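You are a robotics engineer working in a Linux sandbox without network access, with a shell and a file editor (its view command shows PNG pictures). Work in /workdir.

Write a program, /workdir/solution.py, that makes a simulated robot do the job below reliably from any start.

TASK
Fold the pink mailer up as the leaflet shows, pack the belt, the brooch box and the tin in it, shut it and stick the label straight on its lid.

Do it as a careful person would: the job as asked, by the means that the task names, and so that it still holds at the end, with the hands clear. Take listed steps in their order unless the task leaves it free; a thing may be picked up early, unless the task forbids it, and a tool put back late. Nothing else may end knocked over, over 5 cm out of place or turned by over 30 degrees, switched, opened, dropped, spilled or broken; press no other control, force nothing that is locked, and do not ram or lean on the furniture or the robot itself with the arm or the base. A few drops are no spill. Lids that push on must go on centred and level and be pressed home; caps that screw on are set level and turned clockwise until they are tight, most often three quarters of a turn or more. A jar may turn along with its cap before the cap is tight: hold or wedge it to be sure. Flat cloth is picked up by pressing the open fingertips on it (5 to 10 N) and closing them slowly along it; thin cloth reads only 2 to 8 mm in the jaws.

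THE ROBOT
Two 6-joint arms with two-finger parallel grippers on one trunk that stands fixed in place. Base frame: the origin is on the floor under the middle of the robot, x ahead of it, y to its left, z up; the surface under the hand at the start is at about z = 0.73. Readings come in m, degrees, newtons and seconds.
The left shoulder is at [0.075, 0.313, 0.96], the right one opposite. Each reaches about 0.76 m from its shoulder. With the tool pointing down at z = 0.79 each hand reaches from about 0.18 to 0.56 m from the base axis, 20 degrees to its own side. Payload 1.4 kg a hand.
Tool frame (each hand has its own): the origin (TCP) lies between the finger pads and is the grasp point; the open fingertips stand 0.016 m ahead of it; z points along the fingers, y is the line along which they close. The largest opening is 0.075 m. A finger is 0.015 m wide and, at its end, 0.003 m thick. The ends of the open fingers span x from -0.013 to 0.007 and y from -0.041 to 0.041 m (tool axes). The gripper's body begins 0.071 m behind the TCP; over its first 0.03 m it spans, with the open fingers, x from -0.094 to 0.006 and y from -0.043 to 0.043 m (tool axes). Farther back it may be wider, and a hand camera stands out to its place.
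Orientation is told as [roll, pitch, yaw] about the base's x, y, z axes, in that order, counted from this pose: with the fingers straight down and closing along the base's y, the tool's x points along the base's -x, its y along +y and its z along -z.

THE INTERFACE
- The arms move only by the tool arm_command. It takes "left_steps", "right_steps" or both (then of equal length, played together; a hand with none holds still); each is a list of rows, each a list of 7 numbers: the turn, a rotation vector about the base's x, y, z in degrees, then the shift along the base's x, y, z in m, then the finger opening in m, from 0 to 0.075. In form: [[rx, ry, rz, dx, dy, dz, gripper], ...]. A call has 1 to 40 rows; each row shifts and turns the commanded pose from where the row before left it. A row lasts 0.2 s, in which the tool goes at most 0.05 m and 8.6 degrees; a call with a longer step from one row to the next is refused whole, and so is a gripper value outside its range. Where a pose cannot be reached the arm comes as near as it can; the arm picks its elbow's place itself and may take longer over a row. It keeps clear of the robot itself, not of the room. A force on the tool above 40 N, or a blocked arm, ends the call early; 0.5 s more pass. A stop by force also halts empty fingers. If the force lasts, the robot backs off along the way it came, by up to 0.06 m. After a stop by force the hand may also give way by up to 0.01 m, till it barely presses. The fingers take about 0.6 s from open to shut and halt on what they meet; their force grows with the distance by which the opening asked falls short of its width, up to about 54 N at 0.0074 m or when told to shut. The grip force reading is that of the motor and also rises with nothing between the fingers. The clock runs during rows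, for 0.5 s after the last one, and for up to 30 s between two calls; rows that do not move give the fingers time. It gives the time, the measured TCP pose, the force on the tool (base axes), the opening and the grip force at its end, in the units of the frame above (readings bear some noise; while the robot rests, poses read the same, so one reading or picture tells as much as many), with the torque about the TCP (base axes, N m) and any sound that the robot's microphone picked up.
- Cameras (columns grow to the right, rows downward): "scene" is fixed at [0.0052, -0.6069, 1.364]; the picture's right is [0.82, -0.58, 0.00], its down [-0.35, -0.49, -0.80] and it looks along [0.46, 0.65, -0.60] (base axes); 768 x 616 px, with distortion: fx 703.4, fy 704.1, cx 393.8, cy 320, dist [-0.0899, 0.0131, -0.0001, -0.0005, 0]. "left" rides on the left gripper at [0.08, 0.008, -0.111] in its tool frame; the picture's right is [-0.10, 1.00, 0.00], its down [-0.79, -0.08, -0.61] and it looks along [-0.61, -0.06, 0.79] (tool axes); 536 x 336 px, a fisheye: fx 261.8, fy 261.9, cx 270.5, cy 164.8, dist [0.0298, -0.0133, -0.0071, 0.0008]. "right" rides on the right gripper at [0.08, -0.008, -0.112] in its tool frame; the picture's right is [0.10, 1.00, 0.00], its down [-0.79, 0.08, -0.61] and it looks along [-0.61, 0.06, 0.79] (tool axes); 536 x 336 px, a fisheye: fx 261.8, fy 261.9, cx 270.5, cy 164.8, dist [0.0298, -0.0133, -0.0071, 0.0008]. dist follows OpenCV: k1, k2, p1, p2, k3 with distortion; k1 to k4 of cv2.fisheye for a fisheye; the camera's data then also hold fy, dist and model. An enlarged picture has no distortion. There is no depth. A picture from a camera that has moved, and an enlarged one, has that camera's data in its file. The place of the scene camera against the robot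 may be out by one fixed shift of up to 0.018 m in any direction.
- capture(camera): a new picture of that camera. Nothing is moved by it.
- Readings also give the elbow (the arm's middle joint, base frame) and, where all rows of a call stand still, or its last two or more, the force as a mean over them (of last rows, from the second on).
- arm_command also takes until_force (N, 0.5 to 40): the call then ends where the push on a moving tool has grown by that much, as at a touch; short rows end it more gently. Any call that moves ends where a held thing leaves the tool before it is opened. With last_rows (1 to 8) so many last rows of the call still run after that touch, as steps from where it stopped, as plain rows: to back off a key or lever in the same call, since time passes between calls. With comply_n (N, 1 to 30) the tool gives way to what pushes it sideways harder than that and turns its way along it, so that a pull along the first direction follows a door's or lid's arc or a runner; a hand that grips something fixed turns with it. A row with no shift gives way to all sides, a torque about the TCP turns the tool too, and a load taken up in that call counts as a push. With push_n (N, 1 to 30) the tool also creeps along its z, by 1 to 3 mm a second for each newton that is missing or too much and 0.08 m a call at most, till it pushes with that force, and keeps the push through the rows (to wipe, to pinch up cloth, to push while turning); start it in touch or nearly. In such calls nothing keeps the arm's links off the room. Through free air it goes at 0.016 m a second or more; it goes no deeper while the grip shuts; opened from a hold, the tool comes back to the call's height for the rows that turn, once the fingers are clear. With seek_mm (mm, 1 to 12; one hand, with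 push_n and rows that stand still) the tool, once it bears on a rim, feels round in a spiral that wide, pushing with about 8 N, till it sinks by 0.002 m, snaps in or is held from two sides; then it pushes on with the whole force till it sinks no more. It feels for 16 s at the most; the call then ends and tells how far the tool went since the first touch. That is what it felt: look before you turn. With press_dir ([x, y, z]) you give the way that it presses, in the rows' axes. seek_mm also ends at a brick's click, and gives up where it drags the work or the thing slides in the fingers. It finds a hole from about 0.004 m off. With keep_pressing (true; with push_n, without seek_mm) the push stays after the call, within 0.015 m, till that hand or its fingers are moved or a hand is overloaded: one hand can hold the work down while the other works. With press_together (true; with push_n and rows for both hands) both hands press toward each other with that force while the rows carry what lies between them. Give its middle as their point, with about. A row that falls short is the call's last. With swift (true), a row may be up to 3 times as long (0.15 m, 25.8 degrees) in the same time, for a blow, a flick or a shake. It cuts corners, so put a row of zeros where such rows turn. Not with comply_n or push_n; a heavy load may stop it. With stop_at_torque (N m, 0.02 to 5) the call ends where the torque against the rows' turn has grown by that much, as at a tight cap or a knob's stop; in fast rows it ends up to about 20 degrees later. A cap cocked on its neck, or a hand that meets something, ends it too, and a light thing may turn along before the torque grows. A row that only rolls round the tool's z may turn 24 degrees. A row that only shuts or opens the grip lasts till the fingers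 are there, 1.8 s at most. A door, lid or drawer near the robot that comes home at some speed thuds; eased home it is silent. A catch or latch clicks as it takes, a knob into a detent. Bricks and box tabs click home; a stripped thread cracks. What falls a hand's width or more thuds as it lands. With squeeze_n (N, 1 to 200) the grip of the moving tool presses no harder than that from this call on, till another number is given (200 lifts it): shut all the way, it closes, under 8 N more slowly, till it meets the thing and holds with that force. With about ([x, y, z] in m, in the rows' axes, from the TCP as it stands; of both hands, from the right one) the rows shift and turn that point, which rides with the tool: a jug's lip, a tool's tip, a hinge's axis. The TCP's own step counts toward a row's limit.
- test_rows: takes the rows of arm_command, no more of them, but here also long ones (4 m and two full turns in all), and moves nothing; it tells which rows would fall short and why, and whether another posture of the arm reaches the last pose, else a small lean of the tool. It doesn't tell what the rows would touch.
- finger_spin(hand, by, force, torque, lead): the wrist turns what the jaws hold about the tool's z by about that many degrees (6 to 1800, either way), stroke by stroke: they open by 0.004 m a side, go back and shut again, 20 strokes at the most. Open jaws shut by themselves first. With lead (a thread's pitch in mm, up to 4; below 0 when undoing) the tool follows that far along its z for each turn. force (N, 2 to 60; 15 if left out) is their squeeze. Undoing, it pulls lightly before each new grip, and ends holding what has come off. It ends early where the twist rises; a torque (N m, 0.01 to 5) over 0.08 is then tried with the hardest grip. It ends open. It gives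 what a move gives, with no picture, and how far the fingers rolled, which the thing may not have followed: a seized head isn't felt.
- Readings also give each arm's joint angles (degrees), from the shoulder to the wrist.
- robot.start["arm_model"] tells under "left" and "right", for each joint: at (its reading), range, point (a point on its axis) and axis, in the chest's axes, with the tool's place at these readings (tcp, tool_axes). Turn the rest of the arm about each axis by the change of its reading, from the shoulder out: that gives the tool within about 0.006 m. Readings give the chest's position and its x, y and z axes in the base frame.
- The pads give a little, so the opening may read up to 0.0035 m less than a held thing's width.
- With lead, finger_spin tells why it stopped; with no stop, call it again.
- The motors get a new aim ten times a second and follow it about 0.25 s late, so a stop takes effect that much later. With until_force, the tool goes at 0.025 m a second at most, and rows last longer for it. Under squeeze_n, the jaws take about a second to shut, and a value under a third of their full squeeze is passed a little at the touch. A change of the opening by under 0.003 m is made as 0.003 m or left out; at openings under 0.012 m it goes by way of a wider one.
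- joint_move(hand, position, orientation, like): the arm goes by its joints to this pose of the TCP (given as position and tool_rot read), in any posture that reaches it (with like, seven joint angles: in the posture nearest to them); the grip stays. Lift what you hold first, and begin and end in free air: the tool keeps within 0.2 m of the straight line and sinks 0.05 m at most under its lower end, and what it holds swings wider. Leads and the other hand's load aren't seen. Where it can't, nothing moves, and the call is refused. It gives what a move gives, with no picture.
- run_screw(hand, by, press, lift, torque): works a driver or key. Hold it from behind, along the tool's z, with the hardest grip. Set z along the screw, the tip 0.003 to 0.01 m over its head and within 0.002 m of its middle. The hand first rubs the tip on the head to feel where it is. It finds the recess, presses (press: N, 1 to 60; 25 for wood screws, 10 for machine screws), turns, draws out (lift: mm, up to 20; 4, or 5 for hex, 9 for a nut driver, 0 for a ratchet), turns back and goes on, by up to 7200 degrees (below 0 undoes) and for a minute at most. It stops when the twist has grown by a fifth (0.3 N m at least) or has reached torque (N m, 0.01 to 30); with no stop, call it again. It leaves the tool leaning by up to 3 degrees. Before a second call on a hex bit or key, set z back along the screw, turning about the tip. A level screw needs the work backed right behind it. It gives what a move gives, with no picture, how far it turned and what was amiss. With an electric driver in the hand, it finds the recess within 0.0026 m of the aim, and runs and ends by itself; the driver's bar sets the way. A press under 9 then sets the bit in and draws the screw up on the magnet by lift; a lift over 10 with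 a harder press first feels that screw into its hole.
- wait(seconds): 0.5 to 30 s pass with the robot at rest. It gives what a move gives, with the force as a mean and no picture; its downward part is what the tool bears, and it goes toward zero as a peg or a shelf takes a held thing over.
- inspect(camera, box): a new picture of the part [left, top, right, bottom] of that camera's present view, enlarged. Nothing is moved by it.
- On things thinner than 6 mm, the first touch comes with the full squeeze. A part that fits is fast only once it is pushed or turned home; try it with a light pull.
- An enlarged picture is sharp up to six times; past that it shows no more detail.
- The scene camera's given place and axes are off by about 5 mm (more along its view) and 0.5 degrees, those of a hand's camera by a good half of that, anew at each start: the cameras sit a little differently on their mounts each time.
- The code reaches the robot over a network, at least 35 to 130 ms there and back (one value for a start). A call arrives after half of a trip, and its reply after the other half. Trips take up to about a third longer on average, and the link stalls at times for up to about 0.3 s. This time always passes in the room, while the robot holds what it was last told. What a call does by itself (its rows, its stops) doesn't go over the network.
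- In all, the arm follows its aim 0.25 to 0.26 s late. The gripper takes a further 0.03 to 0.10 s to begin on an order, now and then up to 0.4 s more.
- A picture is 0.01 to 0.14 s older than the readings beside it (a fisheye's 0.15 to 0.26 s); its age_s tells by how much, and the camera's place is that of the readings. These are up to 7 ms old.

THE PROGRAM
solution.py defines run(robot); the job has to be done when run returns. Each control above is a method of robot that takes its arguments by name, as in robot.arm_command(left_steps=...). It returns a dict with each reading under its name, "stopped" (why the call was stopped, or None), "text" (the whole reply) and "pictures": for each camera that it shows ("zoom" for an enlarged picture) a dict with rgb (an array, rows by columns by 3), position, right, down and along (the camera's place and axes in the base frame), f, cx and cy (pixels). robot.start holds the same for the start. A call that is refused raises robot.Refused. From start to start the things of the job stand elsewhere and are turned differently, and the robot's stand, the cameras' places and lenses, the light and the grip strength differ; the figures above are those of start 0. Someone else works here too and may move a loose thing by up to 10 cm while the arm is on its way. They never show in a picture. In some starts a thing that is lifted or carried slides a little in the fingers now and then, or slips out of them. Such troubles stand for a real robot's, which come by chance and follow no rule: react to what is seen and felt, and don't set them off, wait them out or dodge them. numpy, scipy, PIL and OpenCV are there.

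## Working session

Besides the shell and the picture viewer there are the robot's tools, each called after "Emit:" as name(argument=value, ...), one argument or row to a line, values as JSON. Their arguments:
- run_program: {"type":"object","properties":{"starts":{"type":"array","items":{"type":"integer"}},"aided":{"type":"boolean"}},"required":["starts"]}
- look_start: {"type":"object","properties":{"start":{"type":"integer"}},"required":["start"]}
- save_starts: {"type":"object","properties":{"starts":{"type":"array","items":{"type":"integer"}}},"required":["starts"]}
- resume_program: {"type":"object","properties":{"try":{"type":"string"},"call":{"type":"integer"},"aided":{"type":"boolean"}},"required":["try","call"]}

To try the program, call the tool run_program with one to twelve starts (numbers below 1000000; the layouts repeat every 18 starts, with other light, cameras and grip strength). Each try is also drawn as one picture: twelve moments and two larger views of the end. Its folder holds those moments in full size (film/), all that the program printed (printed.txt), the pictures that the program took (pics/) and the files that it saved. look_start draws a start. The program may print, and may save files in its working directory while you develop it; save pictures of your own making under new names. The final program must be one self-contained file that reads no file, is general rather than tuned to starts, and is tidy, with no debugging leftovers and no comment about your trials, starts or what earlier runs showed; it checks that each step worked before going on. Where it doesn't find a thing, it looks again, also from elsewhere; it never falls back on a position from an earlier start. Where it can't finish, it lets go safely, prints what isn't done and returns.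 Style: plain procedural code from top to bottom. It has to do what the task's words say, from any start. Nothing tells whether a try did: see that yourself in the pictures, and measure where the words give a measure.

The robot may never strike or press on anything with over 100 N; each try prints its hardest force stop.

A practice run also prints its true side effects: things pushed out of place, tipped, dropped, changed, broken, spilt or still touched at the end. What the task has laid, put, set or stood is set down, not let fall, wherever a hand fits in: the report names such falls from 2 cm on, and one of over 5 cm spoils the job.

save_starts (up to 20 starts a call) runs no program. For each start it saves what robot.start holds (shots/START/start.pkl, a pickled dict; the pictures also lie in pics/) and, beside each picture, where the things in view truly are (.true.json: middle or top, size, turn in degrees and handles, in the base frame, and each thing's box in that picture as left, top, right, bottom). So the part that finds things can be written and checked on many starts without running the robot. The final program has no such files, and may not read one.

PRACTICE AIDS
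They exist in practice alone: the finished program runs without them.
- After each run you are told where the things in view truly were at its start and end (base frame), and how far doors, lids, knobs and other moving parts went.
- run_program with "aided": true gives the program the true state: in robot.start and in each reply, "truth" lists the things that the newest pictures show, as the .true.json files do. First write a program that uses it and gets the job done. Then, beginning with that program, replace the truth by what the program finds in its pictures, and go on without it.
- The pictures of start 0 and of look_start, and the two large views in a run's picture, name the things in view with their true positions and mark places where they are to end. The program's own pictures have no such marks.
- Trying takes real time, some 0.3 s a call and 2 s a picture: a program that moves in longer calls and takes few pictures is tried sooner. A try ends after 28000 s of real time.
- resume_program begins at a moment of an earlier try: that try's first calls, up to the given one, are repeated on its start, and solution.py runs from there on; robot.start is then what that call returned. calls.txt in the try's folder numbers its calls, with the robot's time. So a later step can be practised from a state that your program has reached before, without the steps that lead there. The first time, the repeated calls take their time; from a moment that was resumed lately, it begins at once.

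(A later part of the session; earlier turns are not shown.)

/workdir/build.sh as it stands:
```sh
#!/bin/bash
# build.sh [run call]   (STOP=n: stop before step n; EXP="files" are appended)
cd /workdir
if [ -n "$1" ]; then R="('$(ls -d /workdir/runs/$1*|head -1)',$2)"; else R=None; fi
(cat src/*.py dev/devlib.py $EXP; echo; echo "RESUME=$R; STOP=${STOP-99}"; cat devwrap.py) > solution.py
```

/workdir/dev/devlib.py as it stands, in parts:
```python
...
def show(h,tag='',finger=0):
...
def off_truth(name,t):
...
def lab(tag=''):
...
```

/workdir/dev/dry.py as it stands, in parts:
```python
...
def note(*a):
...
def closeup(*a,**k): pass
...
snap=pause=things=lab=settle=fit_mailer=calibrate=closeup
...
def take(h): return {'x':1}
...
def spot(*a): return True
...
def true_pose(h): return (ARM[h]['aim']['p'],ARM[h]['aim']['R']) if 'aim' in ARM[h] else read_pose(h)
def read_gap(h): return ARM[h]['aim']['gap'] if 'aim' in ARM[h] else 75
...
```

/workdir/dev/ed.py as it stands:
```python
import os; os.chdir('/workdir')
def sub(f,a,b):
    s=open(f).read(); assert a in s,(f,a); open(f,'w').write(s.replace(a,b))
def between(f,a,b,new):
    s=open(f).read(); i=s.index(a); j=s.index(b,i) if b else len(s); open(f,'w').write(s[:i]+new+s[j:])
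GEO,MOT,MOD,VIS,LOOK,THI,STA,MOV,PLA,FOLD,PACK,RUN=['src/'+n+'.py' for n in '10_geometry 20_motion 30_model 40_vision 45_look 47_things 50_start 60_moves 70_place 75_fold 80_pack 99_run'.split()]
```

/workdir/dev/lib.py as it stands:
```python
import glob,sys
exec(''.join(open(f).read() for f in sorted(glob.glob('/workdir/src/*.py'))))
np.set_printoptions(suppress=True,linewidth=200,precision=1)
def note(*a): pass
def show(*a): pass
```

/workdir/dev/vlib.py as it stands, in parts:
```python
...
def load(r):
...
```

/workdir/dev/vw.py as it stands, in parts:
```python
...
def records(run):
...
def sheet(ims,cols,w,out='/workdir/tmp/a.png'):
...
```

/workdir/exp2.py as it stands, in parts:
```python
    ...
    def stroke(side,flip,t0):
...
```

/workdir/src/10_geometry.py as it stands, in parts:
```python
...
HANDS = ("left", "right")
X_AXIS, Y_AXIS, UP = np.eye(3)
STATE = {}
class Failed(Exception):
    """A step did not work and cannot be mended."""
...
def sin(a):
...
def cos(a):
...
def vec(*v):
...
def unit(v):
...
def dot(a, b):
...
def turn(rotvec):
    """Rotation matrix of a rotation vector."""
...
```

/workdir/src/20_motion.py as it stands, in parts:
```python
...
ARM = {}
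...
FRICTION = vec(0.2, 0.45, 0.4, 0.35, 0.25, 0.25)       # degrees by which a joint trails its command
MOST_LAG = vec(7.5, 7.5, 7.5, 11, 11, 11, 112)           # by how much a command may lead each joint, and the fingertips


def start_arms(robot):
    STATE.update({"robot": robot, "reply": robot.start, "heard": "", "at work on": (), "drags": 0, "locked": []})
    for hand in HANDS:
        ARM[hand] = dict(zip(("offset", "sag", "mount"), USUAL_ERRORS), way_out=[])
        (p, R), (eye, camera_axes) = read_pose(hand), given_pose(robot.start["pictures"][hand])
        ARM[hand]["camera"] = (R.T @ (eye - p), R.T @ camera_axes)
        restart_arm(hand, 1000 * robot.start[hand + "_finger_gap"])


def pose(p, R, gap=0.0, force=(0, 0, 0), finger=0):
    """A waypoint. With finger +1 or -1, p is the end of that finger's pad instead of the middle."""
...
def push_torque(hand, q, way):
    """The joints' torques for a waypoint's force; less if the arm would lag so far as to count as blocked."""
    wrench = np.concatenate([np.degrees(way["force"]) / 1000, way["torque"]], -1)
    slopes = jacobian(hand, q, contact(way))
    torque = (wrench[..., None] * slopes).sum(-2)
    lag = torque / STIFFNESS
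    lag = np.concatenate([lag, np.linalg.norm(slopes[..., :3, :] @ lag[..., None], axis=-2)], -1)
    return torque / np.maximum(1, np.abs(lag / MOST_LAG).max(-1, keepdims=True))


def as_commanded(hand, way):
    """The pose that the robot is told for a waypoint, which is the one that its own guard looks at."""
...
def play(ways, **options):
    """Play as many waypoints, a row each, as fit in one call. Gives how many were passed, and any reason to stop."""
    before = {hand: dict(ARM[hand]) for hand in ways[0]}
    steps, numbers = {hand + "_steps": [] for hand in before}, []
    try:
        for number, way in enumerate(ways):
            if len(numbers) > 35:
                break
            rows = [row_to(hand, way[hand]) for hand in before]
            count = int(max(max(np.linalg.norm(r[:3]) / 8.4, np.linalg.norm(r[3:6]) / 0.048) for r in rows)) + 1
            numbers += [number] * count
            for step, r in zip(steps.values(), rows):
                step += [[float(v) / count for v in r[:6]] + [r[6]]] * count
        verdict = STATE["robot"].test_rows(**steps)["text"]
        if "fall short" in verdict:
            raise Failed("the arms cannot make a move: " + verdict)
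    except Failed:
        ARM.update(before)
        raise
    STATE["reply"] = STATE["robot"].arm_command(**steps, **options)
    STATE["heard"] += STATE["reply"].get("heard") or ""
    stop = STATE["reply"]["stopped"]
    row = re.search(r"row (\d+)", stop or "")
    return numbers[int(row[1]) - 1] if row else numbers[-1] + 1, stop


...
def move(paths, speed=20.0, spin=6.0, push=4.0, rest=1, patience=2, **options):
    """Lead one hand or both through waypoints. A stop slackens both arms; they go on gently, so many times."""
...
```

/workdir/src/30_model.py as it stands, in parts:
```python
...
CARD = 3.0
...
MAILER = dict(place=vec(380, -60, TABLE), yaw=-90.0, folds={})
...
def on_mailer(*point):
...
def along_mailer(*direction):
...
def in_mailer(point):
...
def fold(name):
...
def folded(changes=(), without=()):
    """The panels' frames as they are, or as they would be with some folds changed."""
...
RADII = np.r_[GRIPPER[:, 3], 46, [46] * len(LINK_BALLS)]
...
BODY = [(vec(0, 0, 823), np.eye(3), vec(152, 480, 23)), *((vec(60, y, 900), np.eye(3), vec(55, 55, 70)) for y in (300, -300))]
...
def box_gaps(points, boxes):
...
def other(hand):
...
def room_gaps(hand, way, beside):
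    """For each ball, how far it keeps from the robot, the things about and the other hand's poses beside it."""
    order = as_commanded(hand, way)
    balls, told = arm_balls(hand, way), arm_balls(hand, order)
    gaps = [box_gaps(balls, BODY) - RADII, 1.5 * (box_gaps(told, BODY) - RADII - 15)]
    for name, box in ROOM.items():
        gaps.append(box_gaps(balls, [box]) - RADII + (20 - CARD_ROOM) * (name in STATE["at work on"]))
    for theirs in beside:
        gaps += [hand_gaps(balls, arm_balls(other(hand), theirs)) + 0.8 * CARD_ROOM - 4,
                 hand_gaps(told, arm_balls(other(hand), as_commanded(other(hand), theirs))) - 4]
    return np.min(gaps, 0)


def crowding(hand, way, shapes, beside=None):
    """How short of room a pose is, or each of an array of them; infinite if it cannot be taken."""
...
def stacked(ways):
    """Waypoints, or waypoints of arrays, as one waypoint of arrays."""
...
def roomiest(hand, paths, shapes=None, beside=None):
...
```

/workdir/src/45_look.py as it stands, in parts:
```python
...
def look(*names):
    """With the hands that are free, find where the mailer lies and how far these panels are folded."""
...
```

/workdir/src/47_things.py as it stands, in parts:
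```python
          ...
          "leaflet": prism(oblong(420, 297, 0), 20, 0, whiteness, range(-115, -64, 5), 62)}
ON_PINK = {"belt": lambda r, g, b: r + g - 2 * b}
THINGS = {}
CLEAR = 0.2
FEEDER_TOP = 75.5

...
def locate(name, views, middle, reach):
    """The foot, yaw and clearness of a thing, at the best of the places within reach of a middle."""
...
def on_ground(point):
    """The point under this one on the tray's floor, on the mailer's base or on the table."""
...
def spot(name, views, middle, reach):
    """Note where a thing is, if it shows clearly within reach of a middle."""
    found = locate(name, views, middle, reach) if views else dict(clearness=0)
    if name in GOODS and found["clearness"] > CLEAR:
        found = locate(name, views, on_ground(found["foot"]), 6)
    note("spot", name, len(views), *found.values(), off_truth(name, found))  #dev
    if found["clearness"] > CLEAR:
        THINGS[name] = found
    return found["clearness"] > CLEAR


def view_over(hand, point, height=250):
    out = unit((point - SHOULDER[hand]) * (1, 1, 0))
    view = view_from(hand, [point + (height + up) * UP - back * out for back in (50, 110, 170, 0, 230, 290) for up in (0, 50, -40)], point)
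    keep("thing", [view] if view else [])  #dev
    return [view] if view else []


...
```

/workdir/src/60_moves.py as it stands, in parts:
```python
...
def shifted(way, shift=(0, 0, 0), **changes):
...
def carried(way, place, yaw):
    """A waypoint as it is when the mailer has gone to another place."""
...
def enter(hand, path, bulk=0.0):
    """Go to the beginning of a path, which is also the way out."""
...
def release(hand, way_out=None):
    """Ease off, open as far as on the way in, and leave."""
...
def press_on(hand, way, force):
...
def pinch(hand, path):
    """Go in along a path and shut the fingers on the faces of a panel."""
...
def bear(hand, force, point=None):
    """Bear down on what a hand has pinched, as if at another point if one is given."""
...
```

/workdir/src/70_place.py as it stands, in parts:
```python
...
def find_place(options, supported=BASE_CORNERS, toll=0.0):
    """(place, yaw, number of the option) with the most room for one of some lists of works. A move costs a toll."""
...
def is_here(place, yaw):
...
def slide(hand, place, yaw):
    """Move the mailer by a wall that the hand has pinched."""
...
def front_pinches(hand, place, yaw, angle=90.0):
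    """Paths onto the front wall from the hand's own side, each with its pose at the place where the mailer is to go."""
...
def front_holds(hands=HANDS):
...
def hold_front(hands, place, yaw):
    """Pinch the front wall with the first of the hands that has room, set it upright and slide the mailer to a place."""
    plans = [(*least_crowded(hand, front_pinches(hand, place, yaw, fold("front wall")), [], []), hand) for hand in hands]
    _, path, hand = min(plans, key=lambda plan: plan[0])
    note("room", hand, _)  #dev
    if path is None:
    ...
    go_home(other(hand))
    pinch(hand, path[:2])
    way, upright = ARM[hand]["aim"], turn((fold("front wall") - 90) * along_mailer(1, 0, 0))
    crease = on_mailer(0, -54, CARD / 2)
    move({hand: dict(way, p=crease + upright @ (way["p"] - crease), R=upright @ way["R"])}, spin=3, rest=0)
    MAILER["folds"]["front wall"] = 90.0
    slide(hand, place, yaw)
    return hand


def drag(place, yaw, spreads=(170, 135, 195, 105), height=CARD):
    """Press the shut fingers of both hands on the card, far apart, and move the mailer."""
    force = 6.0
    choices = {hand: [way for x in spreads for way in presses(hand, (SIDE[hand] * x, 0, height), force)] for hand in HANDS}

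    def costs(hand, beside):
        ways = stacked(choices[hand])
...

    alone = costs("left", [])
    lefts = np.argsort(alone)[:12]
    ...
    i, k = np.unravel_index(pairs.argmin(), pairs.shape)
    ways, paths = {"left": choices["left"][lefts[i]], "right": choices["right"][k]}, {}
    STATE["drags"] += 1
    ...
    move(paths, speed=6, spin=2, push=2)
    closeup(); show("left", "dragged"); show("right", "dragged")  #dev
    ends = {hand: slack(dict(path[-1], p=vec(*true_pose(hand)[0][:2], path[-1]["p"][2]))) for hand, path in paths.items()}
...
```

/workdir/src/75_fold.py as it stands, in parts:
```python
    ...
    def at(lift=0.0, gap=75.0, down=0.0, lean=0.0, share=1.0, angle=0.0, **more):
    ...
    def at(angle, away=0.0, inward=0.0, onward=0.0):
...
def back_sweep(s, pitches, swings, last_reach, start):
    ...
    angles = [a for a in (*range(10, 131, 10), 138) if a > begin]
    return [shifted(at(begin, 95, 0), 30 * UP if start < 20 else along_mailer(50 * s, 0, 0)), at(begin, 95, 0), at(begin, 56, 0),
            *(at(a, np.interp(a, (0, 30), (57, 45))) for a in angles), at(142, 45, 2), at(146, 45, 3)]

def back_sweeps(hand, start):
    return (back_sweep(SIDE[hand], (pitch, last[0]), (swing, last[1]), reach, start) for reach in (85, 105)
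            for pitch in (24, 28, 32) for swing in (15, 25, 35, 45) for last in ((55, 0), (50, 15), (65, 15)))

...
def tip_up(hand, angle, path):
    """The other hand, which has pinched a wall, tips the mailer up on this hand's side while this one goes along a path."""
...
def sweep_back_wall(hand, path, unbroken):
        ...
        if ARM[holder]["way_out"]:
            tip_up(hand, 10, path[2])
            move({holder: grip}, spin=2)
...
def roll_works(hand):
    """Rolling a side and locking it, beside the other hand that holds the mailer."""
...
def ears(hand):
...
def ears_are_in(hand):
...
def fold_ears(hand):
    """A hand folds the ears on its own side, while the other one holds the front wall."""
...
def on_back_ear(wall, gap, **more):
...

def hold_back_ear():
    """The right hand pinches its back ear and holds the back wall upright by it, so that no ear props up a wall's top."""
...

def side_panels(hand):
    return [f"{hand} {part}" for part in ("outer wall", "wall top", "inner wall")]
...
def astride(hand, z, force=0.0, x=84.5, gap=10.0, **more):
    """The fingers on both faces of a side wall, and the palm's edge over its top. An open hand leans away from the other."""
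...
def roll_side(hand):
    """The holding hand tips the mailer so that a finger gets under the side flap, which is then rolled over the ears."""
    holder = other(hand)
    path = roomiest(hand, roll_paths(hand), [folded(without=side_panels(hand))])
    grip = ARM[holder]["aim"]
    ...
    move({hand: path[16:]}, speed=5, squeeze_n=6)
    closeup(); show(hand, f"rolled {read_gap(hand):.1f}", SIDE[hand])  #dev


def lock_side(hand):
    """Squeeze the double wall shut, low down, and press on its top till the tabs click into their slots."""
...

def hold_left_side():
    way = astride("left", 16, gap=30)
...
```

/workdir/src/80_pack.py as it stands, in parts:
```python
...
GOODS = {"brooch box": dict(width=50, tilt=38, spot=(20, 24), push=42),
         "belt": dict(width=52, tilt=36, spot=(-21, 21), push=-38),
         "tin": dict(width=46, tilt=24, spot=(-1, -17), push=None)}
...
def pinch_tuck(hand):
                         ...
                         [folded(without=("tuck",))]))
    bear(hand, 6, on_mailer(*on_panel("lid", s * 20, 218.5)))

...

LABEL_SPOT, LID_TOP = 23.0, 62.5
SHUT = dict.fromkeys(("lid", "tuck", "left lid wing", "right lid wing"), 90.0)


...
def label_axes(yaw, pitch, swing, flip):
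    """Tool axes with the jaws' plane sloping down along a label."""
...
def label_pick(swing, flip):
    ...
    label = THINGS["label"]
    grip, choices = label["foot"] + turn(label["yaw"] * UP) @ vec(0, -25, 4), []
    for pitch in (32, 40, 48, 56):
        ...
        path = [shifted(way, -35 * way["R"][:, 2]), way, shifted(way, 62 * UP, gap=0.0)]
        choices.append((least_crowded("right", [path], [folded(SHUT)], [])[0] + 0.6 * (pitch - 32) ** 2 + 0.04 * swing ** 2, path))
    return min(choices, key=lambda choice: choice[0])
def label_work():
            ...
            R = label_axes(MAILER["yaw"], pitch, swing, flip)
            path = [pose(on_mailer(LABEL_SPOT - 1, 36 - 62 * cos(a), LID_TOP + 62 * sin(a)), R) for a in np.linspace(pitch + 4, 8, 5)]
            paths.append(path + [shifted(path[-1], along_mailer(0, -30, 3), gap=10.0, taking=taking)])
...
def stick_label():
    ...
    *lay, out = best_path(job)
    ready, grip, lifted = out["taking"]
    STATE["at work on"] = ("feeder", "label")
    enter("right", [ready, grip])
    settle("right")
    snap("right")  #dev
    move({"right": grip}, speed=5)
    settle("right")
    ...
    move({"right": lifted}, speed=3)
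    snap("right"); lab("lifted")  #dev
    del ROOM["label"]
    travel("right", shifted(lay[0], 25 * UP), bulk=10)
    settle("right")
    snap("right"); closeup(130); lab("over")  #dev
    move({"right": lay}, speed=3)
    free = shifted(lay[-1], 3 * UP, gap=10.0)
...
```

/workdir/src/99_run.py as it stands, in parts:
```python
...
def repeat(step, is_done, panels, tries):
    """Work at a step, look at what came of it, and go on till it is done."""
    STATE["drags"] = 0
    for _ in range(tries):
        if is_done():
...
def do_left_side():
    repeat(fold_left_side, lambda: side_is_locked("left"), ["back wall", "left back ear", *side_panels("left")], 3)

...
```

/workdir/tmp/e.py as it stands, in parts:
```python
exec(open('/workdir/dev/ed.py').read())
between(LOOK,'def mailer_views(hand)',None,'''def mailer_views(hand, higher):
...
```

```bash
cd /workdir; export OMP_NUM_THREADS=1 OPENBLAS_NUM_THREADS=1; python3 - <<'E'
exec(open('/workdir/dev/ed.py').read())
# lag limit
sub(MOT,'''MOST_LAG = vec(7.5, 7.5, 7.5, 11, 11, 11, 112)           # by how much a command may lead each joint, and the fingertips
''','''# By how much a command may lead each joint, the fingertips, and these beyond 4 mm a newton, before the arm counts as blocked.
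MOST_LAG = vec(7.5, 7.5, 7.5, 11, 11, 11, 112, 38)
''')
sub(MOT,'''    lag = np.concatenate([lag, np.linalg.norm(slopes[..., :3, :] @ lag[..., None], axis=-2)], -1)
    return torque / np.maximum(1, np.abs(lag / MOST_LAG).max(-1, keepdims=True))''','''    tip_lag = np.linalg.norm(slopes[..., :3, :] @ lag[..., None], axis=-2)
    lags = np.concatenate([np.abs(lag), tip_lag, tip_lag - 4 * np.sqrt(dot(way["force"], way["force"]))], -1)
    return torque / np.maximum(1, (lags / MOST_LAG).max(-1, keepdims=True))''')
sub(PACK,'bear(hand, 6, on_mailer','bear(hand, 5, on_mailer')
# guard margin
sub(MOT,'"drags": 0, "locked": []}','"drags": 0, "caution": 0, "locked": []}')
sub(MOT,'''        if "fall short" in verdict:
''','''        if "fall short" in verdict:
            STATE["caution"] += 7
''')
sub(MOD,'1.5 * (box_gaps(told, BODY) - RADII - 15)]','1.5 * (box_gaps(told, BODY) - RADII - 15 - STATE["caution"])]')
sub(MOD,'as_commanded(other(hand), theirs))) - 4]','as_commanded(other(hand), theirs))) - 4 - STATE["caution"]]')
sub(RUN,'    STATE["drags"] = 0\n','    STATE.update(drags=0, caution=0)\n')
# drag
between(PLA,'''    def costs(hand, beside):''','''    alone = costs''','''    def stroke(way):
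        goal = carried(way, place, yaw)
        rub = force * (0.5 * unit(goal["p"] - way["p"] + 1e-6) - UP)
        return [way, dict(way, force=rub), dict(goal, force=rub)]

    def costs(hand, beside):
        ways = stroke(stacked(choices[hand]))
        return np.linspace(0, 30, len(choices[hand])) + sum(
            crowding(hand, way, [folded()] * (i == 0), [stroke(theirs)[i] for theirs in beside]) for i, way in enumerate(ways))

''')
between(PLA,'''    ways, paths = {"left": choices''','''    closeup(); show("left", "dragged")''','''    paths = {"left": stroke(choices["left"][lefts[i]]), "right": stroke(choices["right"][k])}
    STATE["drags"] += 1
    for hand, path in paths.items():
        press_on(hand, path[0], force)
    move(paths, speed=6, spin=2, push=2)
''')
# front hold
between(PLA,'''    pinch(hand, path[:2])
    way, upright''','''def drag(''','''    pinch(hand, path[:2])
    set_front_upright(hand)
    slide(hand, place, yaw)
    return hand


def set_front_upright(hand, angle=90.0):
    way, upright = ARM[hand]["aim"], turn((fold("front wall") - angle) * along_mailer(1, 0, 0))
    crease = on_mailer(0, -54, CARD / 2)
    move({hand: dict(way, p=crease + upright @ (way["p"] - crease), R=upright @ way["R"])}, spin=3, rest=0)
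    MAILER["folds"]["front wall"] = 90.0


''')
# back sweep
sub(FOLD,'for pitch in (24, 28, 32) for swing','for pitch in (30, 26, 34) for swing')
sub(FOLD,'at(begin, 56, 0),','at(begin, 54, 0),')
sub(FOLD,'np.interp(a, (0, 30), (57, 45))','np.interp(a, (0, 30), (54, 45))')
sub(FOLD,'tip_up(hand, 10, path[2])','tip_up(hand, 12, path[2])')
# roll
sub(FOLD,'[folded(without=side_panels(hand))])','[folded({"lid": 0}, side_panels(hand))])')
sub(FOLD,'''    closeup(); show(hand, f"rolled''','''    MAILER["folds"].update(zip(side_panels(hand), (90.0, 70.0, 100.0)))
    closeup(); show(hand, f"rolled''')
between(FOLD,'def lock_side(hand):','def hold_left_side','''def has_clicked():
    return "click" in STATE["heard"]


def press_side(hand, weight):
    """Press on the wall's top, while the fingers squeeze so lightly that the inner wall can slide."""
    for force in (weight, 12, 20):
        if not has_clicked():
            move({hand: astride(hand, 11 if force > 9 else 17, force, shut=0)}, speed=3, push=3, rest=3, squeeze_n=9)
            show(hand, f"lock {force} {read_gap(hand):.1f} {STATE['heard']}")  #dev


def change_walls(weight, to_front):
    """The ear of a wall that leans props up the side's top. The left hand clamps the ears while the right one rights that wall."""
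    move({"left": astride("left", 17, weight, shut=0)}, speed=3, rest=3, squeeze_n=200)
    release("right")
    MAILER["folds"]["front wall" if to_front else "back wall"] = 82.0
    pinch("right", roomiest("right", (path[:2] for path in front_pinches("right", MAILER["place"], MAILER["yaw"], 82)), [])
          if to_front else back_ear_path(82, 34))
    move({"left": ARM["left"]["aim"]}, rest=3, squeeze_n=12)
    if to_front:
        set_front_upright("right", 94)
    else:
        set_back_upright()
    bear("right", 10)
    closeup(); show("right", "changed")  #dev


def lock_side(hand):
    """Squeeze the double wall shut, low down, and press on its top till the tabs click into their slots."""
    for attempt in range(4):
        for weight in (0, 3, 6, 9):
            move({hand: astride(hand, 16, weight, 79, 28)}, speed=4)
            if in_mailer(true_pose(hand)[0])[2] < 18.5:
                break
        move({hand: astride(hand, 17, weight, shut=0)}, speed=3, rest=4, squeeze_n=200)
        show(hand, f"squeezed {weight} {read_gap(hand):.1f} {STATE['heard']}")  #dev
        if read_gap(hand) < 11:
            press_side(hand, weight)
            if hand == "left" and not has_clicked():
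                change_walls(weight, attempt % 2 == 0)
                press_side(hand, weight)
        move({hand: [astride(hand, 16, 0, 83, 18), astride(hand, 11, 20, 83, 18)]}, speed=3, rest=2, squeeze_n=200)
        closeup(); show(hand, f"pressed {STATE['heard']}")  #dev
        move({hand: astride(hand, 16, 0, 83, 18)}, speed=3, rest=0)
        if has_clicked():
            STATE["locked"] = STATE["locked"] + [*ears(hand), hand + " inner wall"]
            MAILER["folds"].update(dict.fromkeys(side_panels(hand) + ears(hand) + ["front wall", "back wall"], 90.0))
            return
    raise Failed(f"the {hand} side's tabs did not click")


def fold_left_side():
    if not ears_are_in("left"):
        return fold_ears("left")
    place, yaw, _ = find_place([front_holds(["right"]) + roll_works("left")], toll=400)
    if not is_here(place, yaw):
        return hold_front(HANDS, place, yaw)
    pinch("right", back_ear_path(fold("back wall"), 34))
    set_back_upright()
    bear("right", 10)
    look(*ears("left"))
    roll_side("left")
    lock_side("left")


''')
between(FOLD,'def hold_back_ear():','def side_panels','''def back_ear_path(wall, gap):
    way = on_back_ear(wall, gap)
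    return [shifted(way, 45 * UP - 20 * way["R"][:, 2]), way]


def set_back_upright():
    """The right hand, which has pinched its back ear, rights the back wall by it."""
    move({"right": [on_back_ear(angle, CARD, shut=0) for angle in np.linspace(fold("back wall"), 91, 4)]}, spin=3, rest=0)
    ARM["right"]["way_out"] = back_ear_path(91, 30)[::-1]
    MAILER["folds"]["back wall"] = 91.0


''')
sub(RUN,'["back wall", "left back ear", *side_panels("left")], 3)','["back wall", "left back ear", *side_panels("left")], 4)')
# label
between(PACK,'''    grip, choices = label["foot"]''','''        choices.append''','''    T, choices = turn(label["yaw"] * UP), []
    for pitch in (32, 40, 48, 56):
        way = pose(label["foot"] + T @ vec(0, 38 - LABEL_FREE, 3), label_axes(label["yaw"], pitch, swing, flip), 26 + (pitch - 32) / 2)
        path = [shifted(way, T @ vec(0, -35, -4)), shifted(way, -4 * UP), way, shifted(way, 62 * UP, gap=0.0)]
''')
sub(PACK,'LABEL_SPOT, LID_TOP = 23.0, 62.5\n','LABEL_SPOT, LID_TOP = 23.0, 62.5\nLABEL_FREE = 60.0       # how much of the label hangs from the fingertips\n')
sub(PACK,'36 - 62 * cos(a), LID_TOP + 62 * sin(a))','36 - (LABEL_FREE - 1) * cos(a), LID_TOP + (LABEL_FREE - 1) * sin(a))')
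sub(PACK,'''    ready, grip, lifted = out["taking"]''','''    ready, under, grip, lifted = out["taking"]''')
sub(PACK,'enter("right", [ready, grip])','enter("right", [ready, under, grip])')
sub(PACK,'move({"right": grip}, speed=5)','move({"right": [under, grip]}, speed=5)')
sub(PACK,'''    snap("right"); lab("lifted")  #dev
''','''    snap("right"); lab("lifted")  #dev
    left_behind = locate("label", [take("right")], THINGS["label"]["foot"], 7)
    note("left behind", *left_behind.values())  #dev
    if left_behind["clearness"] > 0.7:
        raise Failed("the label stayed on its feeder")
''')
E
grep -h "spot label" runs/074_start{18,21,22}/log.txt | cut -c1-100; cat dev/dry.py
```

```text
160 spot label 2 [ 438.7 -365.2  806.3] -122.3 0.9 off [ 1.2 -0.2] 0
1759 spot label 1 [ 437.2 -365.4  806.3] -121.6 0.9 off [-0.3 -0.3] 1
1857 spot label 1 [396.1 -34.8 793.3] -90.0 0.7 off [0.7 2.2] -1
160 spot label 2 [ 421.1 -251.6  806.2] -114.6 0.7 off [0.4 0.3] 1
1720 spot label 1 [ 420.6 -251.7  806.2] -114.0 0.8 off [-0.1  0.2] 1
1818 spot label 1 [425.  -50.7 793.2] -92.9 0.4 off [  4.3 201.2] 23
1846 spot label 1 [ 420.5 -251.3  806.2] -114.6 0.8 off [-0.1  0.5] 1
1954 spot label 1 [424.8 -50.7 793.2] -93.0 0.4 off [  4.2 201.2] 22
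1982 spot label 1 [ 420.9 -251.2  806.2] -113.8 0.8 off [0.2 0.6] 2
2074 spot label 1 [420.6 -24.5 793.2] -93.8 0.7 off [2.3 1.4] -0
160 spot label 2 [ 394.4 -342.9  806. ] -86.3 0.9 off [-0.1  0.3] -0
2183 spot label 1 [ 392.3 -344.4  806. ] -86.1 0.9 off [-2.1 -1.2] -0
2289 spot label 1 [337.3  61.8 793. ] -73.8 0.4 off [-57.2 405. ] 12
2317 spot label 1 [ 392.3 -344.3  806. ] -86.3 0.9 off [-2.2 -1.1] -0
2425 spot label 1 [337.7  61.6 793. ] -71.2 0.5 off [-56.8 404.7] 15
2453 spot label 1 [ 392.5 -344.   806. ] -86.1 0.9 off [-1.9 -0.8] -0
2557 spot label 1 [332.   59.4 793. ] -75.9 0.5 off [-62.5 402.5] 10
2585 spot label 1 [ 392.6 -344.3  806. ] -86.3 0.9 off [-1.9 -1.1] -0
2689 spot label 1 [337.3  61.8 793. ] -73.1 0.5 off [-57.2 405. ] 13
# dry run: python3 dev/dry.py LAYOUT[,LAYOUT..] [first [last]]  or  RUN:CALL [last];  V=1 explains each plan
import sys,os,pickle,time
exec(open('/workdir/dev/lib.py').read()); exec(open('/workdir/dev/layouts.py').read())
V=os.environ.get('V'); OUT=[]
def note(*a):
    if isinstance(a[0],str) and a[0] in('room','plan','hold','no plan at','TROUBLE','no view','place','drag to'):
        if V: print(' ',*[round(x) if isinstance(x,float) and x<1e9 else x for x in a])
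        elif a[0] in('room','plan','hold'): OUT.append(f'{a[0][0]}{a[1][0].upper()}{a[2]:.0f}')
        else: OUT.append(' '.join(str(round(x) if isinstance(x,float) else x) for x in a))
def closeup(*a,**k): pass
keep=closeup
snap=pause=things=lab=settle=fit_mailer=calibrate=closeup
tstr=lambda:''
[exec(open('/workdir/'+f).read(),globals()) for f in os.environ.get('EXP','').split()]
if V: exec(open('/workdir/dev/explain.py').read())
def take(h): return {'x':1}
def look_for(name,hand,places):
    if name=='label' and hand=='left': THINGS[name]=dict(foot=places[0],yaw=0)
    if not view_over(hand,places[0]): OUT.append('noview:'+name)
    furnish()
def spot(*a): return True
_push=push_aside
def push_aside(name,down,w):
    _push(name,down,w); THINGS[name]['foot']=on_mailer(GOODS[name]['push'],GOODS[name]['spot'][1],3)
class Rb:
    start=pickle.load(open('/workdir/shots/16/start.pkl','rb'))
def play(ways,**o):
    for way in ways:
        for h in way: row_to(h,way[h])
    w={h:ARM[h]['aim'] for h in HANDS}; STATE['heard']+='click'
    v=min(room_gaps(h,w[h],[w[other(h)]]).min() for h in ways[0])
    if v<0: OUT.append(f'!!{"".join(h[0] for h in ways[0])}{in_mailer(w[h]["p"]).round()}{v:.0f}'+str([(h[0],room_gaps(h,w[h],[]).min().round().item(),int(room_gaps(h,w[h],[w[other(h)]]).argmin())) for h in ways[0]]))
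    return len(ways),None
def jump(h,w): ARM[h]['exact']=True
def true_pose(h): return (ARM[h]['aim']['p'],ARM[h]['aim']['R']) if 'aim' in ARM[h] else read_pose(h)
def read_gap(h): return ARM[h]['aim']['gap'] if 'aim' in ARM[h] else 75
_repeat=repeat
def repeat(step,done,panels,tries):
    for _ in range(tries):
        if done(): return
        step(); withdraw()
        if os.environ.get('LOOK'): look()
        if fold('right back ear')>0 and fold('left outer wall')<10: MAILER['folds']['back wall']=74
    raise Failed('tries')
if not os.environ.get('LOOK'): look=closeup
def go(first,last):
    for s in STEPS[first:last]:
        t=time.time(); OUT.clear()
        if V: print('--',s.__name__)
        try: s()
        except Failed as e: print('  ',s.__name__,*OUT,'FAILED',e); break
        print('  ',s.__name__,*OUT,f'({time.time()-t:.0f}s)',flush=True)
if ':' in sys.argv[1]:
    run,call=sys.argv[1].split(':')
    S=pickle.load(open(glob.glob(f'/workdir/runs/{run}*')[0]+f'/state_{call}.pkl','rb'))
    for k,v in S['g'].items():
        if k in globals(): globals()[k].clear(); globals()[k].update(v)
    STATE['robot']=Rb(); go(S['i'],int(sys.argv[2]) if len(sys.argv)>2 else 99)
else:
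  for i in map(int,sys.argv[1].split(',')):
    start_arms(Rb()); set_layout(i); print('layout',i,MAIL[i])
    for h in HANDS: row_to(h,home(h))
    STATE['table edge']=outline_points()[:,0].min()-8
    if os.environ.get('LOOK'): survey()
    go(1,int(sys.argv[2]) if len(sys.argv)>2 else 99)
```

```bash
cd /workdir; export OMP_NUM_THREADS=1 OPENBLAS_NUM_THREADS=1; cat dev/vlib.py | head -30; cat > tmp/t.py <<'E'
exec(open('/workdir/dev/vlib.py').read())
ims=[]
for run,ns in (('074_start18',[1857]),('074_start21',[1818,2074]),('074_start22',[2289,2425]),('073_start13',None)):
    R=[r for r in records(run) if r['kind']=='thing' and r['views']]
    for r in ([x for x in R if any(abs(x['n']-n)<=1 for n in ns)] if ns else R[-1:]):
        V=load(r); o=[]; ims.append(V[0]['rgb'])
        for nm,f in (('w',whiteness),('2g-r',lambda r,g,b:1.5*(2*g-r)),('3g-2r',lambda r,g,b:1.2*(3*g-2*r)),('3g-r-b',lambda r,g,b:1.5*(3*g-r-b))):
            ON_PINK['label']=f; t=locate('label',V,on_mailer(0,0,62.5),60); o.append(f"{nm} {t['clearness']:.2f} {in_mailer(t['foot'])[:2].round()}")
        print(run,r['n'],*o)
sheet(ims,3,400)
E
python3 tmp/t.py
```

```text
exec(open('/workdir/dev/lib.py').read()); sys.path.insert(0,'/workdir/dev'); from vw import *; import time
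def load(r):
    MAILER.clear(); MAILER.update(r['MAILER']); ARM.update(r['ARM']); ROOM.clear(); ROOM.update(r['ROOM']); THINGS.clear(); THINGS.update(r['THINGS'])
    for v in r['views']:
        if 'arms' not in v:
            h=v['camera']; v['arms']={other(h):home(other(h)),h:pose(*forward(h,v['q']+joint_error(h,v['q']))[:2],v['gap'])}
        add_features(v)
    return r['views']
def centre(r,n):
    T=r['T0']; o=T.get('o',vec(400,-50,0)); return turn(T['y']*UP)@(1000*vec(*r['truth'][n]['centre'])-o)+o+T['d']*vec(1,1,0)
def draw_thing(im,v,n,t,col=(255,0,0)):
    S=SHAPES[n]
    for z in {0,S['height']}:
        for u in project(v,t['foot']+S['points']@turn(t['yaw']*UP).T+z*UP): cv2.circle(im,tuple((u*16).astype(int)),12,col,-1,cv2.LINE_AA,4)
def truth_mailer(r):
    m=r['truth']['pink mailer']; c=centre(r,'pink mailer')
    return dict(place=vec(c[0],c[1],r['MAILER']['place'][2]),yaw=m['yaw']+r['T0']['y'],folds={k:t['now'] for k,t in r['truth'].items() if 'now' in t})
def draw_mailer(im,v,m,col=(0,255,0),k=1):
    for name,(R,t) in panel_frames(m).items():
        o=PANELS[name]['outline']; P=edge_samples([np.vstack([o,o[:1]])],5)[:,:2]@R[:,:2].T+t
        P=P+np.sign((v['eye']-t)@R[:,2])*1.5*R[:,2]
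        P=P[first_hit(panel_frames(m),v['eye'],P)>0.975]
        if len(P):
            for u in project(v,P): cv2.circle(im,tuple(((u*k+(k-1)/2)*16).astype(int)),9,col,-1,cv2.LINE_AA,4)
    return im
074_start18 1856 w 0.71 [20.  3.] 2g-r 0.92 [20.  3.] 3g-2r 0.95 [20.  3.] 3g-r-b 0.93 [20.  3.]
074_start21 1817 w 0.42 [47. 18.] 2g-r 0.38 [46. -6.] 3g-2r 0.37 [47. -6.] 3g-r-b 0.38 [46. -6.]
074_start21 2073 w 0.72 [20. 12.] 2g-r 0.92 [20. 12.] 3g-2r 0.95 [20. 12.] 3g-r-b 0.93 [20. 12.]
074_start22 2288 w 0.44 [-50. -11.] 2g-r 0.43 [-50. -10.] 3g-2r 0.40 [-50. -10.] 3g-r-b 0.42 [-50. -10.]
074_start22 2424 w 0.47 [-51. -12.] 2g-r 0.47 [-50. -11.] 3g-2r 0.44 [-50. -11.] 3g-r-b 0.46 [-50. -11.]
073_start13 1873 w 0.75 [20. -2.] 2g-r 0.93 [20. -2.] 3g-2r 0.96 [20. -2.] 3g-r-b 0.94 [20. -2.]
```

View /workdir/tmp/a.png

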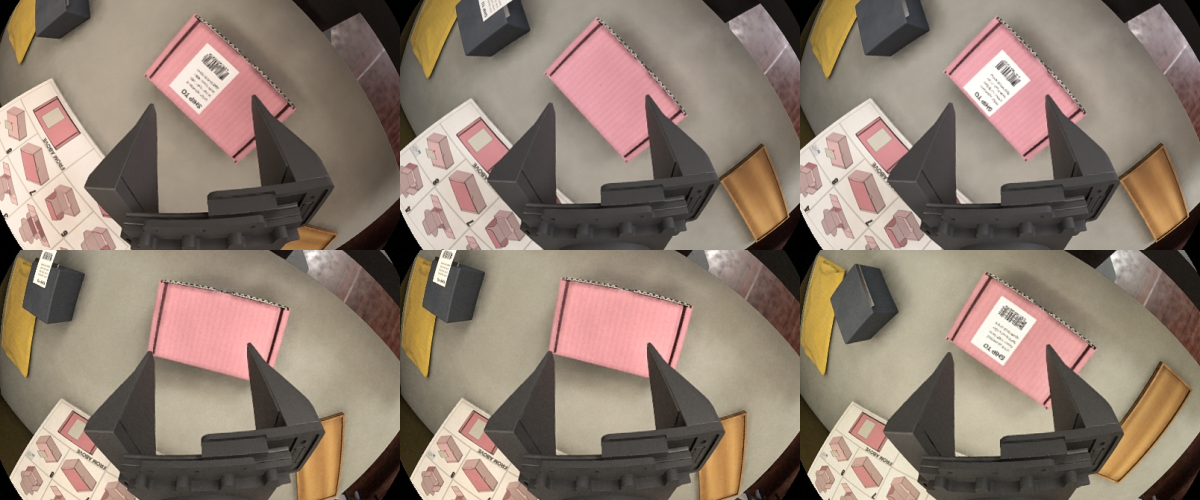

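```bash
cd /workdir; export OMP_NUM_THREADS=1 OPENBLAS_NUM_THREADS=1; python3 - <<'E'
exec(open('/workdir/dev/ed.py').read())
sub(THI,'ON_PINK = {"belt": lambda r, g, b: r + g - 2 * b}','ON_PINK = {"belt": lambda r, g, b: r + g - 2 * b, "label": lambda r, g, b: 1.2 * (3 * g - 2 * r)}')
sub(THI,'CLEAR = 0.2\n','')
between(THI,'''    found = locate(name, views, middle, reach) if views''','def view_over','''    found = locate(name, views, middle, reach) if views else dict(clearness=0)
    least = 0.55 if name == "label" else 0.2
    if name in GOODS and found["clearness"] > least:
        found = locate(name, views, on_ground(found["foot"]), 6)
    note("spot", name, len(views), *found.values(), off_truth(name, found))  #dev
    if found["clearness"] > least:
        THINGS[name] = found
    return found["clearness"] > least


''')
sub('dev/dry.py',"def spot(*a): return True","def spot(*a): return True\ndef locate(*a): return dict(clearness=0)")
sub('dev/dry.py',"STATE['heard']+='click'","STATE['heard']+='click'*(fold('front wall')==90 and STATE.get('chg',0)>0)")
sub('dev/dry.py',"_repeat=repeat","_cw=change_walls\ndef change_walls(*a): _cw(*a); STATE['chg']=1\n_repeat=repeat")
E
grep -n CLEAR src/*.py; (python3 dev/dry.py 10,12,14,16 > tmp/d1.txt 2>&1 &) ; python3 dev/dry.py 9,11,13,15 > tmp/d2.txt 2>&1; sleep 20; cat tmp/d1.txt tmp/d2.txt | grep -E "layout|FAILED|!!|Error|left_side|back_wall|line" | cut -c1-200
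```

```text
layout 10 (330, -8, -109)
   do_back_wall place 69 [358.  30. 730.] -90 0 rR0 rL66 hR248 hR48 (5s)
   do_left_side place 40 [358.  30. 730.] -90 0 rL93 rR0 (1s)
layout 12 (312, -157, -88)
   do_back_wall place 46 [342. -75. 730.] -74 0 rR0 rL21 hR300 hR0 (5s)
   do_left_side place 114 [358. -75. 730.] -90 0 rL97 (1s)
layout 14 (433, -158, -78)
   do_back_wall place 53 [ 366. -150.  730.] -90 0 rR0 rL0 hR301 hR12 (6s)
   do_left_side place 57 [ 406. -150.  730.] -82 0 rL93 (1s)
layout 16 (414, -95, -99)
   do_back_wall place 25 [358. -30. 730.] -90 0 rR0 rL0 hR224 hR0 (5s)
layout 9 (297, -24, -96)
   do_back_wall place 198 [342.  45. 730.] -58 0 rR0 rL125 hR300 hR0 (5s)
   do_left_side place 16 [374.  15. 730.] -90 0 rL93 rR0 (1s)
layout 11 (459, -152, -127)
   do_back_wall place 55 [ 422. -105.  730.] -82 0 rR0 rL0 hR300 hR4 (5s)
   do_left_side place 95 [358. -30. 730.] -90 0 rL97 (1s)
layout 13 (347, -66, -88)
   do_back_wall place 1 [358. -45. 730.] -90 0 rR0 rL0 hR258 hR193 (5s)
   do_left_side place 85 [358. -15. 730.] -90 0 rL96 (1s)
layout 15 (377, -116, -81)
   do_back_wall place 51 [ 366. -105.  730.] -98 0 rR0 rL12 hR257 hR0 (10s)
   do_left_side place 44 [374. -90. 730.] -90 0 rL93 (1s)
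```

```bash
cd /workdir
./build.sh
```

```text
(no output)
```

Emit:
run_program(
  starts=[28,29,30,31,32,33,34,35,36,37,38,39],
  aided=true,
)

```text
start 28: the program ran to its end; ended at 2180 s after 1836 calls; force stops 1, the hardest at 40 N; side effects: none; picture: runs/077_start28/film.png
truly, at the start (base frame, m): pink mailer middle [0.33, -0.008, 0.731], turned -109.0 degrees; belt middle [0.605, 0.311, 0.744], turned 79.0 degrees; pink mailer inside top [0.334, -0.009, 0.733], turned -109.0 degrees; brooch box middle [0.526, 0.326, 0.744], turned 83.0 degrees; tin middle [0.448, 0.341, 0.744], turned 79.0 degrees; label middle [0.421, -0.247, 0.805], turned -110.0 degrees; pink mailer front wall middle [0.25, 0.02, 0.731], turned to 0.0 degrees (shut 90.0, open 0.0); pink mailer right front ear middle [0.215, -0.083, 0.731], turned to -0.0 degrees (shut 90.0, open 0.0); pink mailer right outer wall middle [0.29, -0.12, 0.731], turned to -0.0 degrees (shut 90.0, open 0.0); pink mailer right wall top middle [0.279, -0.152, 0.731], turned to 0.0 degrees (shut 90.0, open 0.0); pink mailer left front ear middle [0.287, 0.123, 0.731], turned to -0.0 degrees (shut 90.0, open 0.0); pink mailer back wall middle [0.41, -0.036, 0.731], turned to -0.0 degrees (shut 90.0, open 0.0); pink mailer right back ear middle [0.372, -0.138, 0.731], turned to 0.0 degrees (shut 90.0, open 0.0); pink mailer left outer wall middle [0.369, 0.105, 0.731], turned to -0.0 degrees (shut 90.0, open 0.0); pink mailer right inner wall middle [0.268, -0.183, 0.731], turned to 0.0 degrees (shut 90.0, open 0.0); pink mailer left wall top middle [0.38, 0.137, 0.731], turned to 0.0 degrees (shut 90.0, open 0.0)
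truly, at the end (base frame, m): pink mailer middle [0.319, -0.187, 0.737], turned -89.0 degrees; belt middle [0.605, 0.311, 0.744], turned 79.0 degrees; pink mailer inside top [0.323, -0.187, 0.739], turned -89.0 degrees; brooch box middle [0.526, 0.326, 0.744], turned 83.0 degrees; tin middle [0.448, 0.341, 0.744], turned 79.0 degrees; label middle [0.429, -0.287, 0.805], turned -72.0 degrees; pink mailer right front ear middle [0.28, -0.281, 0.778], turned to 64.5 degrees (shut 90.0, open 0.0); pink mailer right inner wall middle [0.322, -0.373, 0.748], turned to 0.7 degrees (shut 90.0, open 0.0); pink mailer right wall top middle [0.321, -0.34, 0.746], turned to 0.6 degrees (shut 90.0, open 0.0); pink mailer right lid wing middle [0.413, -0.277, 0.851], turned to -0.1 degrees (shut 90.0, open 0.0); pink mailer right outer wall middle [0.321, -0.306, 0.745], turned to -1.7 degrees (shut 90.0, open 0.0); pink mailer right back ear middle [0.362, -0.272, 0.779], turned to 82.1 degrees (shut 90.0, open 0.0); pink mailer front wall middle [0.257, -0.186, 0.767], turned to 75.3 degrees (shut 90.0, open 0.0); pink mailer lid middle [0.411, -0.178, 0.844], turned to -0.3 degrees (shut 90.0, open 0.0); pink mailer tuck flap middle [0.439, -0.173, 0.918], turned to 0.3 degrees (shut 90.0, open 0.0); pink mailer back wall middle [0.383, -0.184, 0.766], turned to 70.0 degrees (shut 90.0, open 0.0)
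truly, parts that move: pink mailer front wall turns from 90 (shut) to 0 (open) degrees: 0 at the start, 0 to 137.4 on the way, 75.3 at the end; pink mailer right front ear turns from 90 (shut) to 0 (open) degrees: -0 at the start, -5.3 to 160.2 on the way, 64.5 at the end; pink mailer right outer wall turns from 90 (shut) to 0 (open) degrees: -0 at the start, -1.7 to 10.6 on the way, -1.7 at the end; pink mailer right wall top turns from 90 (shut) to 0 (open) degrees: 0 at the start, -0.6 to 6.8 on the way, 0.6 at the end; pink mailer left front ear turns from 90 (shut) to 0 (open) degrees: -0 at the start, -5.3 to 157.1 on the way, 87.9 at the end; pink mailer back wall turns from 90 (shut) to 0 (open) degrees: -0 at the start, -0.1 to 140.8 on the way, 70 at the end; pink mailer right back ear turns from 90 (shut) to 0 (open) degrees: 0 at the start, -9.5 to 154.8 on the way, 82.1 at the end; pink mailer left outer wall turns from 90 (shut) to 0 (open) degrees: -0 at the start, -0 to 90.6 on the way, 23.7 at the end
Trouble: the right hand did not get hold of the card
Trouble: the right hand did not get hold of the card
Trouble: the left hand did not get hold of its side wall
Trouble: the left hand did not get hold of its side wall
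Trouble: the left hand did not get hold of its side wall
FAILED do_right_side Failed('it did not work in several tries')

start 29: the program ran to its end; ended at 1516 s after 1378 calls; force stops 0; side effects: none; picture: runs/077_start29/film.png
truly, at the start (base frame, m): pink mailer middle [0.459, -0.152, 0.731], turned -127.0 degrees; belt middle [0.475, 0.192, 0.744], turned -64.0 degrees; pink mailer inside top [0.462, -0.154, 0.733], turned -127.0 degrees; brooch box middle [0.547, 0.226, 0.744], turned -60.0 degrees; tin middle [0.619, 0.261, 0.744], turned -64.0 degrees; label middle [0.475, -0.451, 0.805], turned -90.0 degrees; pink mailer right inner wall middle [0.348, -0.301, 0.731], turned to 0.0 degrees (shut 90.0, open 0.0); pink mailer right wall top middle [0.368, -0.274, 0.731], turned to 0.0 degrees (shut 90.0, open 0.0); label feeder middle [0.52, -0.452, 0.767], turned -90.0 degrees; pink mailer right outer wall middle [0.388, -0.247, 0.731], turned to -0.0 degrees (shut 90.0, open 0.0); pink mailer right back ear middle [0.461, -0.289, 0.731], turned to 0.0 degrees (shut 90.0, open 0.0); pink mailer right front ear middle [0.328, -0.189, 0.731], turned to -0.0 degrees (shut 90.0, open 0.0); order tray middle [0.547, 0.226, 0.736], turned -64.0 degrees; pink mailer right lid wing middle [0.534, -0.332, 0.731], turned to 0.0 degrees (shut 90.0, open 0.0)
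truly, at the end (base frame, m): pink mailer middle [0.41, -0.009, 0.732], turned -87.0 degrees; belt middle [0.474, 0.199, 0.744], turned -66.0 degrees; pink mailer inside top [0.414, -0.009, 0.733], turned -87.0 degrees; brooch box middle [0.547, 0.231, 0.744], turned -62.0 degrees; tin middle [0.62, 0.264, 0.744], turned -66.0 degrees; label middle [0.475, -0.451, 0.805], turned -90.0 degrees; pink mailer right inner wall middle [0.421, -0.195, 0.732], turned to 0.8 degrees (shut 90.0, open 0.0); label feeder middle [0.52, -0.452, 0.767], turned -90.0 degrees; pink mailer left inner wall middle [0.402, 0.118, 0.787], turned to 66.7 degrees (shut 90.0, open 0.0); pink mailer left wall top middle [0.401, 0.136, 0.761], turned to 37.7 degrees (shut 90.0, open 0.0); pink mailer right front ear middle [0.362, -0.113, 0.765], turned to 46.2 degrees (shut 90.0, open 0.0); pink mailer right wall top middle [0.419, -0.161, 0.732], turned to 0.8 degrees (shut 90.0, open 0.0); pink mailer left front ear middle [0.355, 0.08, 0.768], turned to 72.3 degrees (shut 90.0, open 0.0); pink mailer left outer wall middle [0.403, 0.107, 0.745], turned to 25.4 degrees (shut 90.0, open 0.0); pink mailer right outer wall middle [0.417, -0.128, 0.731], turned to -0.0 degrees (shut 90.0, open 0.0); pink mailer left lid wing middle [0.484, 0.095, 0.842], turned to -0.8 degrees (shut 90.0, open 0.0)
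truly, parts that move: pink mailer right inner wall turns from 90 (shut) to 0 (open) degrees: 0 at the start, 0 to 0.9 on the way, 0.8 at the end; pink mailer right wall top turns from 90 (shut) to 0 (open) degrees: 0 at the start, -0.3 to 5 on the way, 0.8 at the end; pink mailer right outer wall turns from 90 (shut) to 0 (open) degrees: -0 at the start, -0.1 to 11 on the way, -0 at the end; pink mailer right back ear turns from 90 (shut) to 0 (open) degrees: 0 at the start, -10.2 to 152 on the way, 71.7 at the end; pink mailer right front ear turns from 90 (shut) to 0 (open) degrees: -0 at the start, -0 to 159.9 on the way, 46.2 at the end; pink mailer right lid wing turns from 90 (shut) to 0 (open) degrees: 0 at the start, -2.5 to 1.2 on the way, -1.2 at the end; pink mailer front wall turns from 90 (shut) to 0 (open) degrees: 0 at the start, 0 to 127.6 on the way, 59.2 at the end; pink mailer back wall turns from 90 (shut) to 0 (open) degrees: -0 at the start, -0 to 141.1 on the way, 77 at the end
Trouble: the left side's tabs did not click
Trouble: a flap does not give way to the left hand
Trouble: the right hand did not get hold of the card
Trouble: the right hand did not get hold of the card
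FAILED do_left_side Failed('it did not work in several tries')

start 30: the program ran to its end; ended at 1843 s after 1636 calls; force stops 1, the hardest at 40 N; side effects: none; picture: runs/077_start30/film.png
truly, at the start (base frame, m): pink mailer middle [0.312, -0.157, 0.731], turned -88.0 degrees; belt middle [0.277, 0.217, 0.744], turned -90.0 degrees; pink mailer inside top [0.316, -0.157, 0.733], turned -88.0 degrees; brooch box middle [0.357, 0.217, 0.744], turned -86.0 degrees; tin middle [0.437, 0.218, 0.744], turned -90.0 degrees; label middle [0.313, -0.47, 0.805], turned -100.0 degrees; pink mailer left inner wall middle [0.304, 0.029, 0.731], turned to 0.0 degrees (shut 90.0, open 0.0); pink mailer left wall top middle [0.305, -0.004, 0.731], turned to 0.0 degrees (shut 90.0, open 0.0); pink mailer left outer wall middle [0.307, -0.038, 0.731], turned to -0.0 degrees (shut 90.0, open 0.0); pink mailer left back ear middle [0.39, -0.045, 0.731], turned to 0.0 degrees (shut 90.0, open 0.0); order tray middle [0.357, 0.217, 0.736], turned -90.0 degrees; pink mailer left front ear middle [0.224, -0.052, 0.731], turned to -0.0 degrees (shut 90.0, open 0.0); pink mailer left lid wing middle [0.475, -0.051, 0.731], turned to 0.0 degrees (shut 90.0, open 0.0); pink mailer front wall middle [0.228, -0.161, 0.731], turned to 0.0 degrees (shut 90.0, open 0.0); pink mailer back wall middle [0.396, -0.153, 0.731], turned to -0.0 degrees (shut 90.0, open 0.0); pink mailer right outer wall middle [0.317, -0.276, 0.731], turned to -0.0 degrees (shut 90.0, open 0.0)
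truly, at the end (base frame, m): pink mailer middle [0.367, 0.052, 0.735], turned -99.0 degrees; belt middle [0.277, 0.217, 0.744], turned -90.0 degrees; pink mailer inside top [0.371, 0.051, 0.736], turned -99.0 degrees; brooch box middle [0.357, 0.221, 0.744], turned -90.0 degrees; tin middle [0.437, 0.218, 0.744], turned -90.0 degrees; label middle [0.313, -0.47, 0.805], turned -100.0 degrees; label feeder middle [0.357, -0.478, 0.767], turned -100.0 degrees; pink mailer left inner wall middle [0.392, 0.191, 0.79], turned to 53.0 degrees (shut 90.0, open 0.0); order tray middle [0.357, 0.217, 0.736], turned -90.0 degrees; pink mailer left wall top middle [0.391, 0.198, 0.758], turned to 32.6 degrees (shut 90.0, open 0.0); pink mailer left front ear middle [0.348, 0.151, 0.769], turned to 64.1 degrees (shut 90.0, open 0.0); pink mailer left outer wall middle [0.386, 0.167, 0.745], turned to 19.6 degrees (shut 90.0, open 0.0); pink mailer left lid wing middle [0.472, 0.136, 0.84], turned to -0.3 degrees (shut 90.0, open 0.0); pink mailer left back ear middle [0.426, 0.141, 0.766], turned to 58.8 degrees (shut 90.0, open 0.0); pink mailer right inner wall middle [0.339, -0.132, 0.735], turned to 0.2 degrees (shut 90.0, open 0.0); pink mailer front wall middle [0.312, 0.06, 0.768], turned to 82.9 degrees (shut 90.0, open 0.0)
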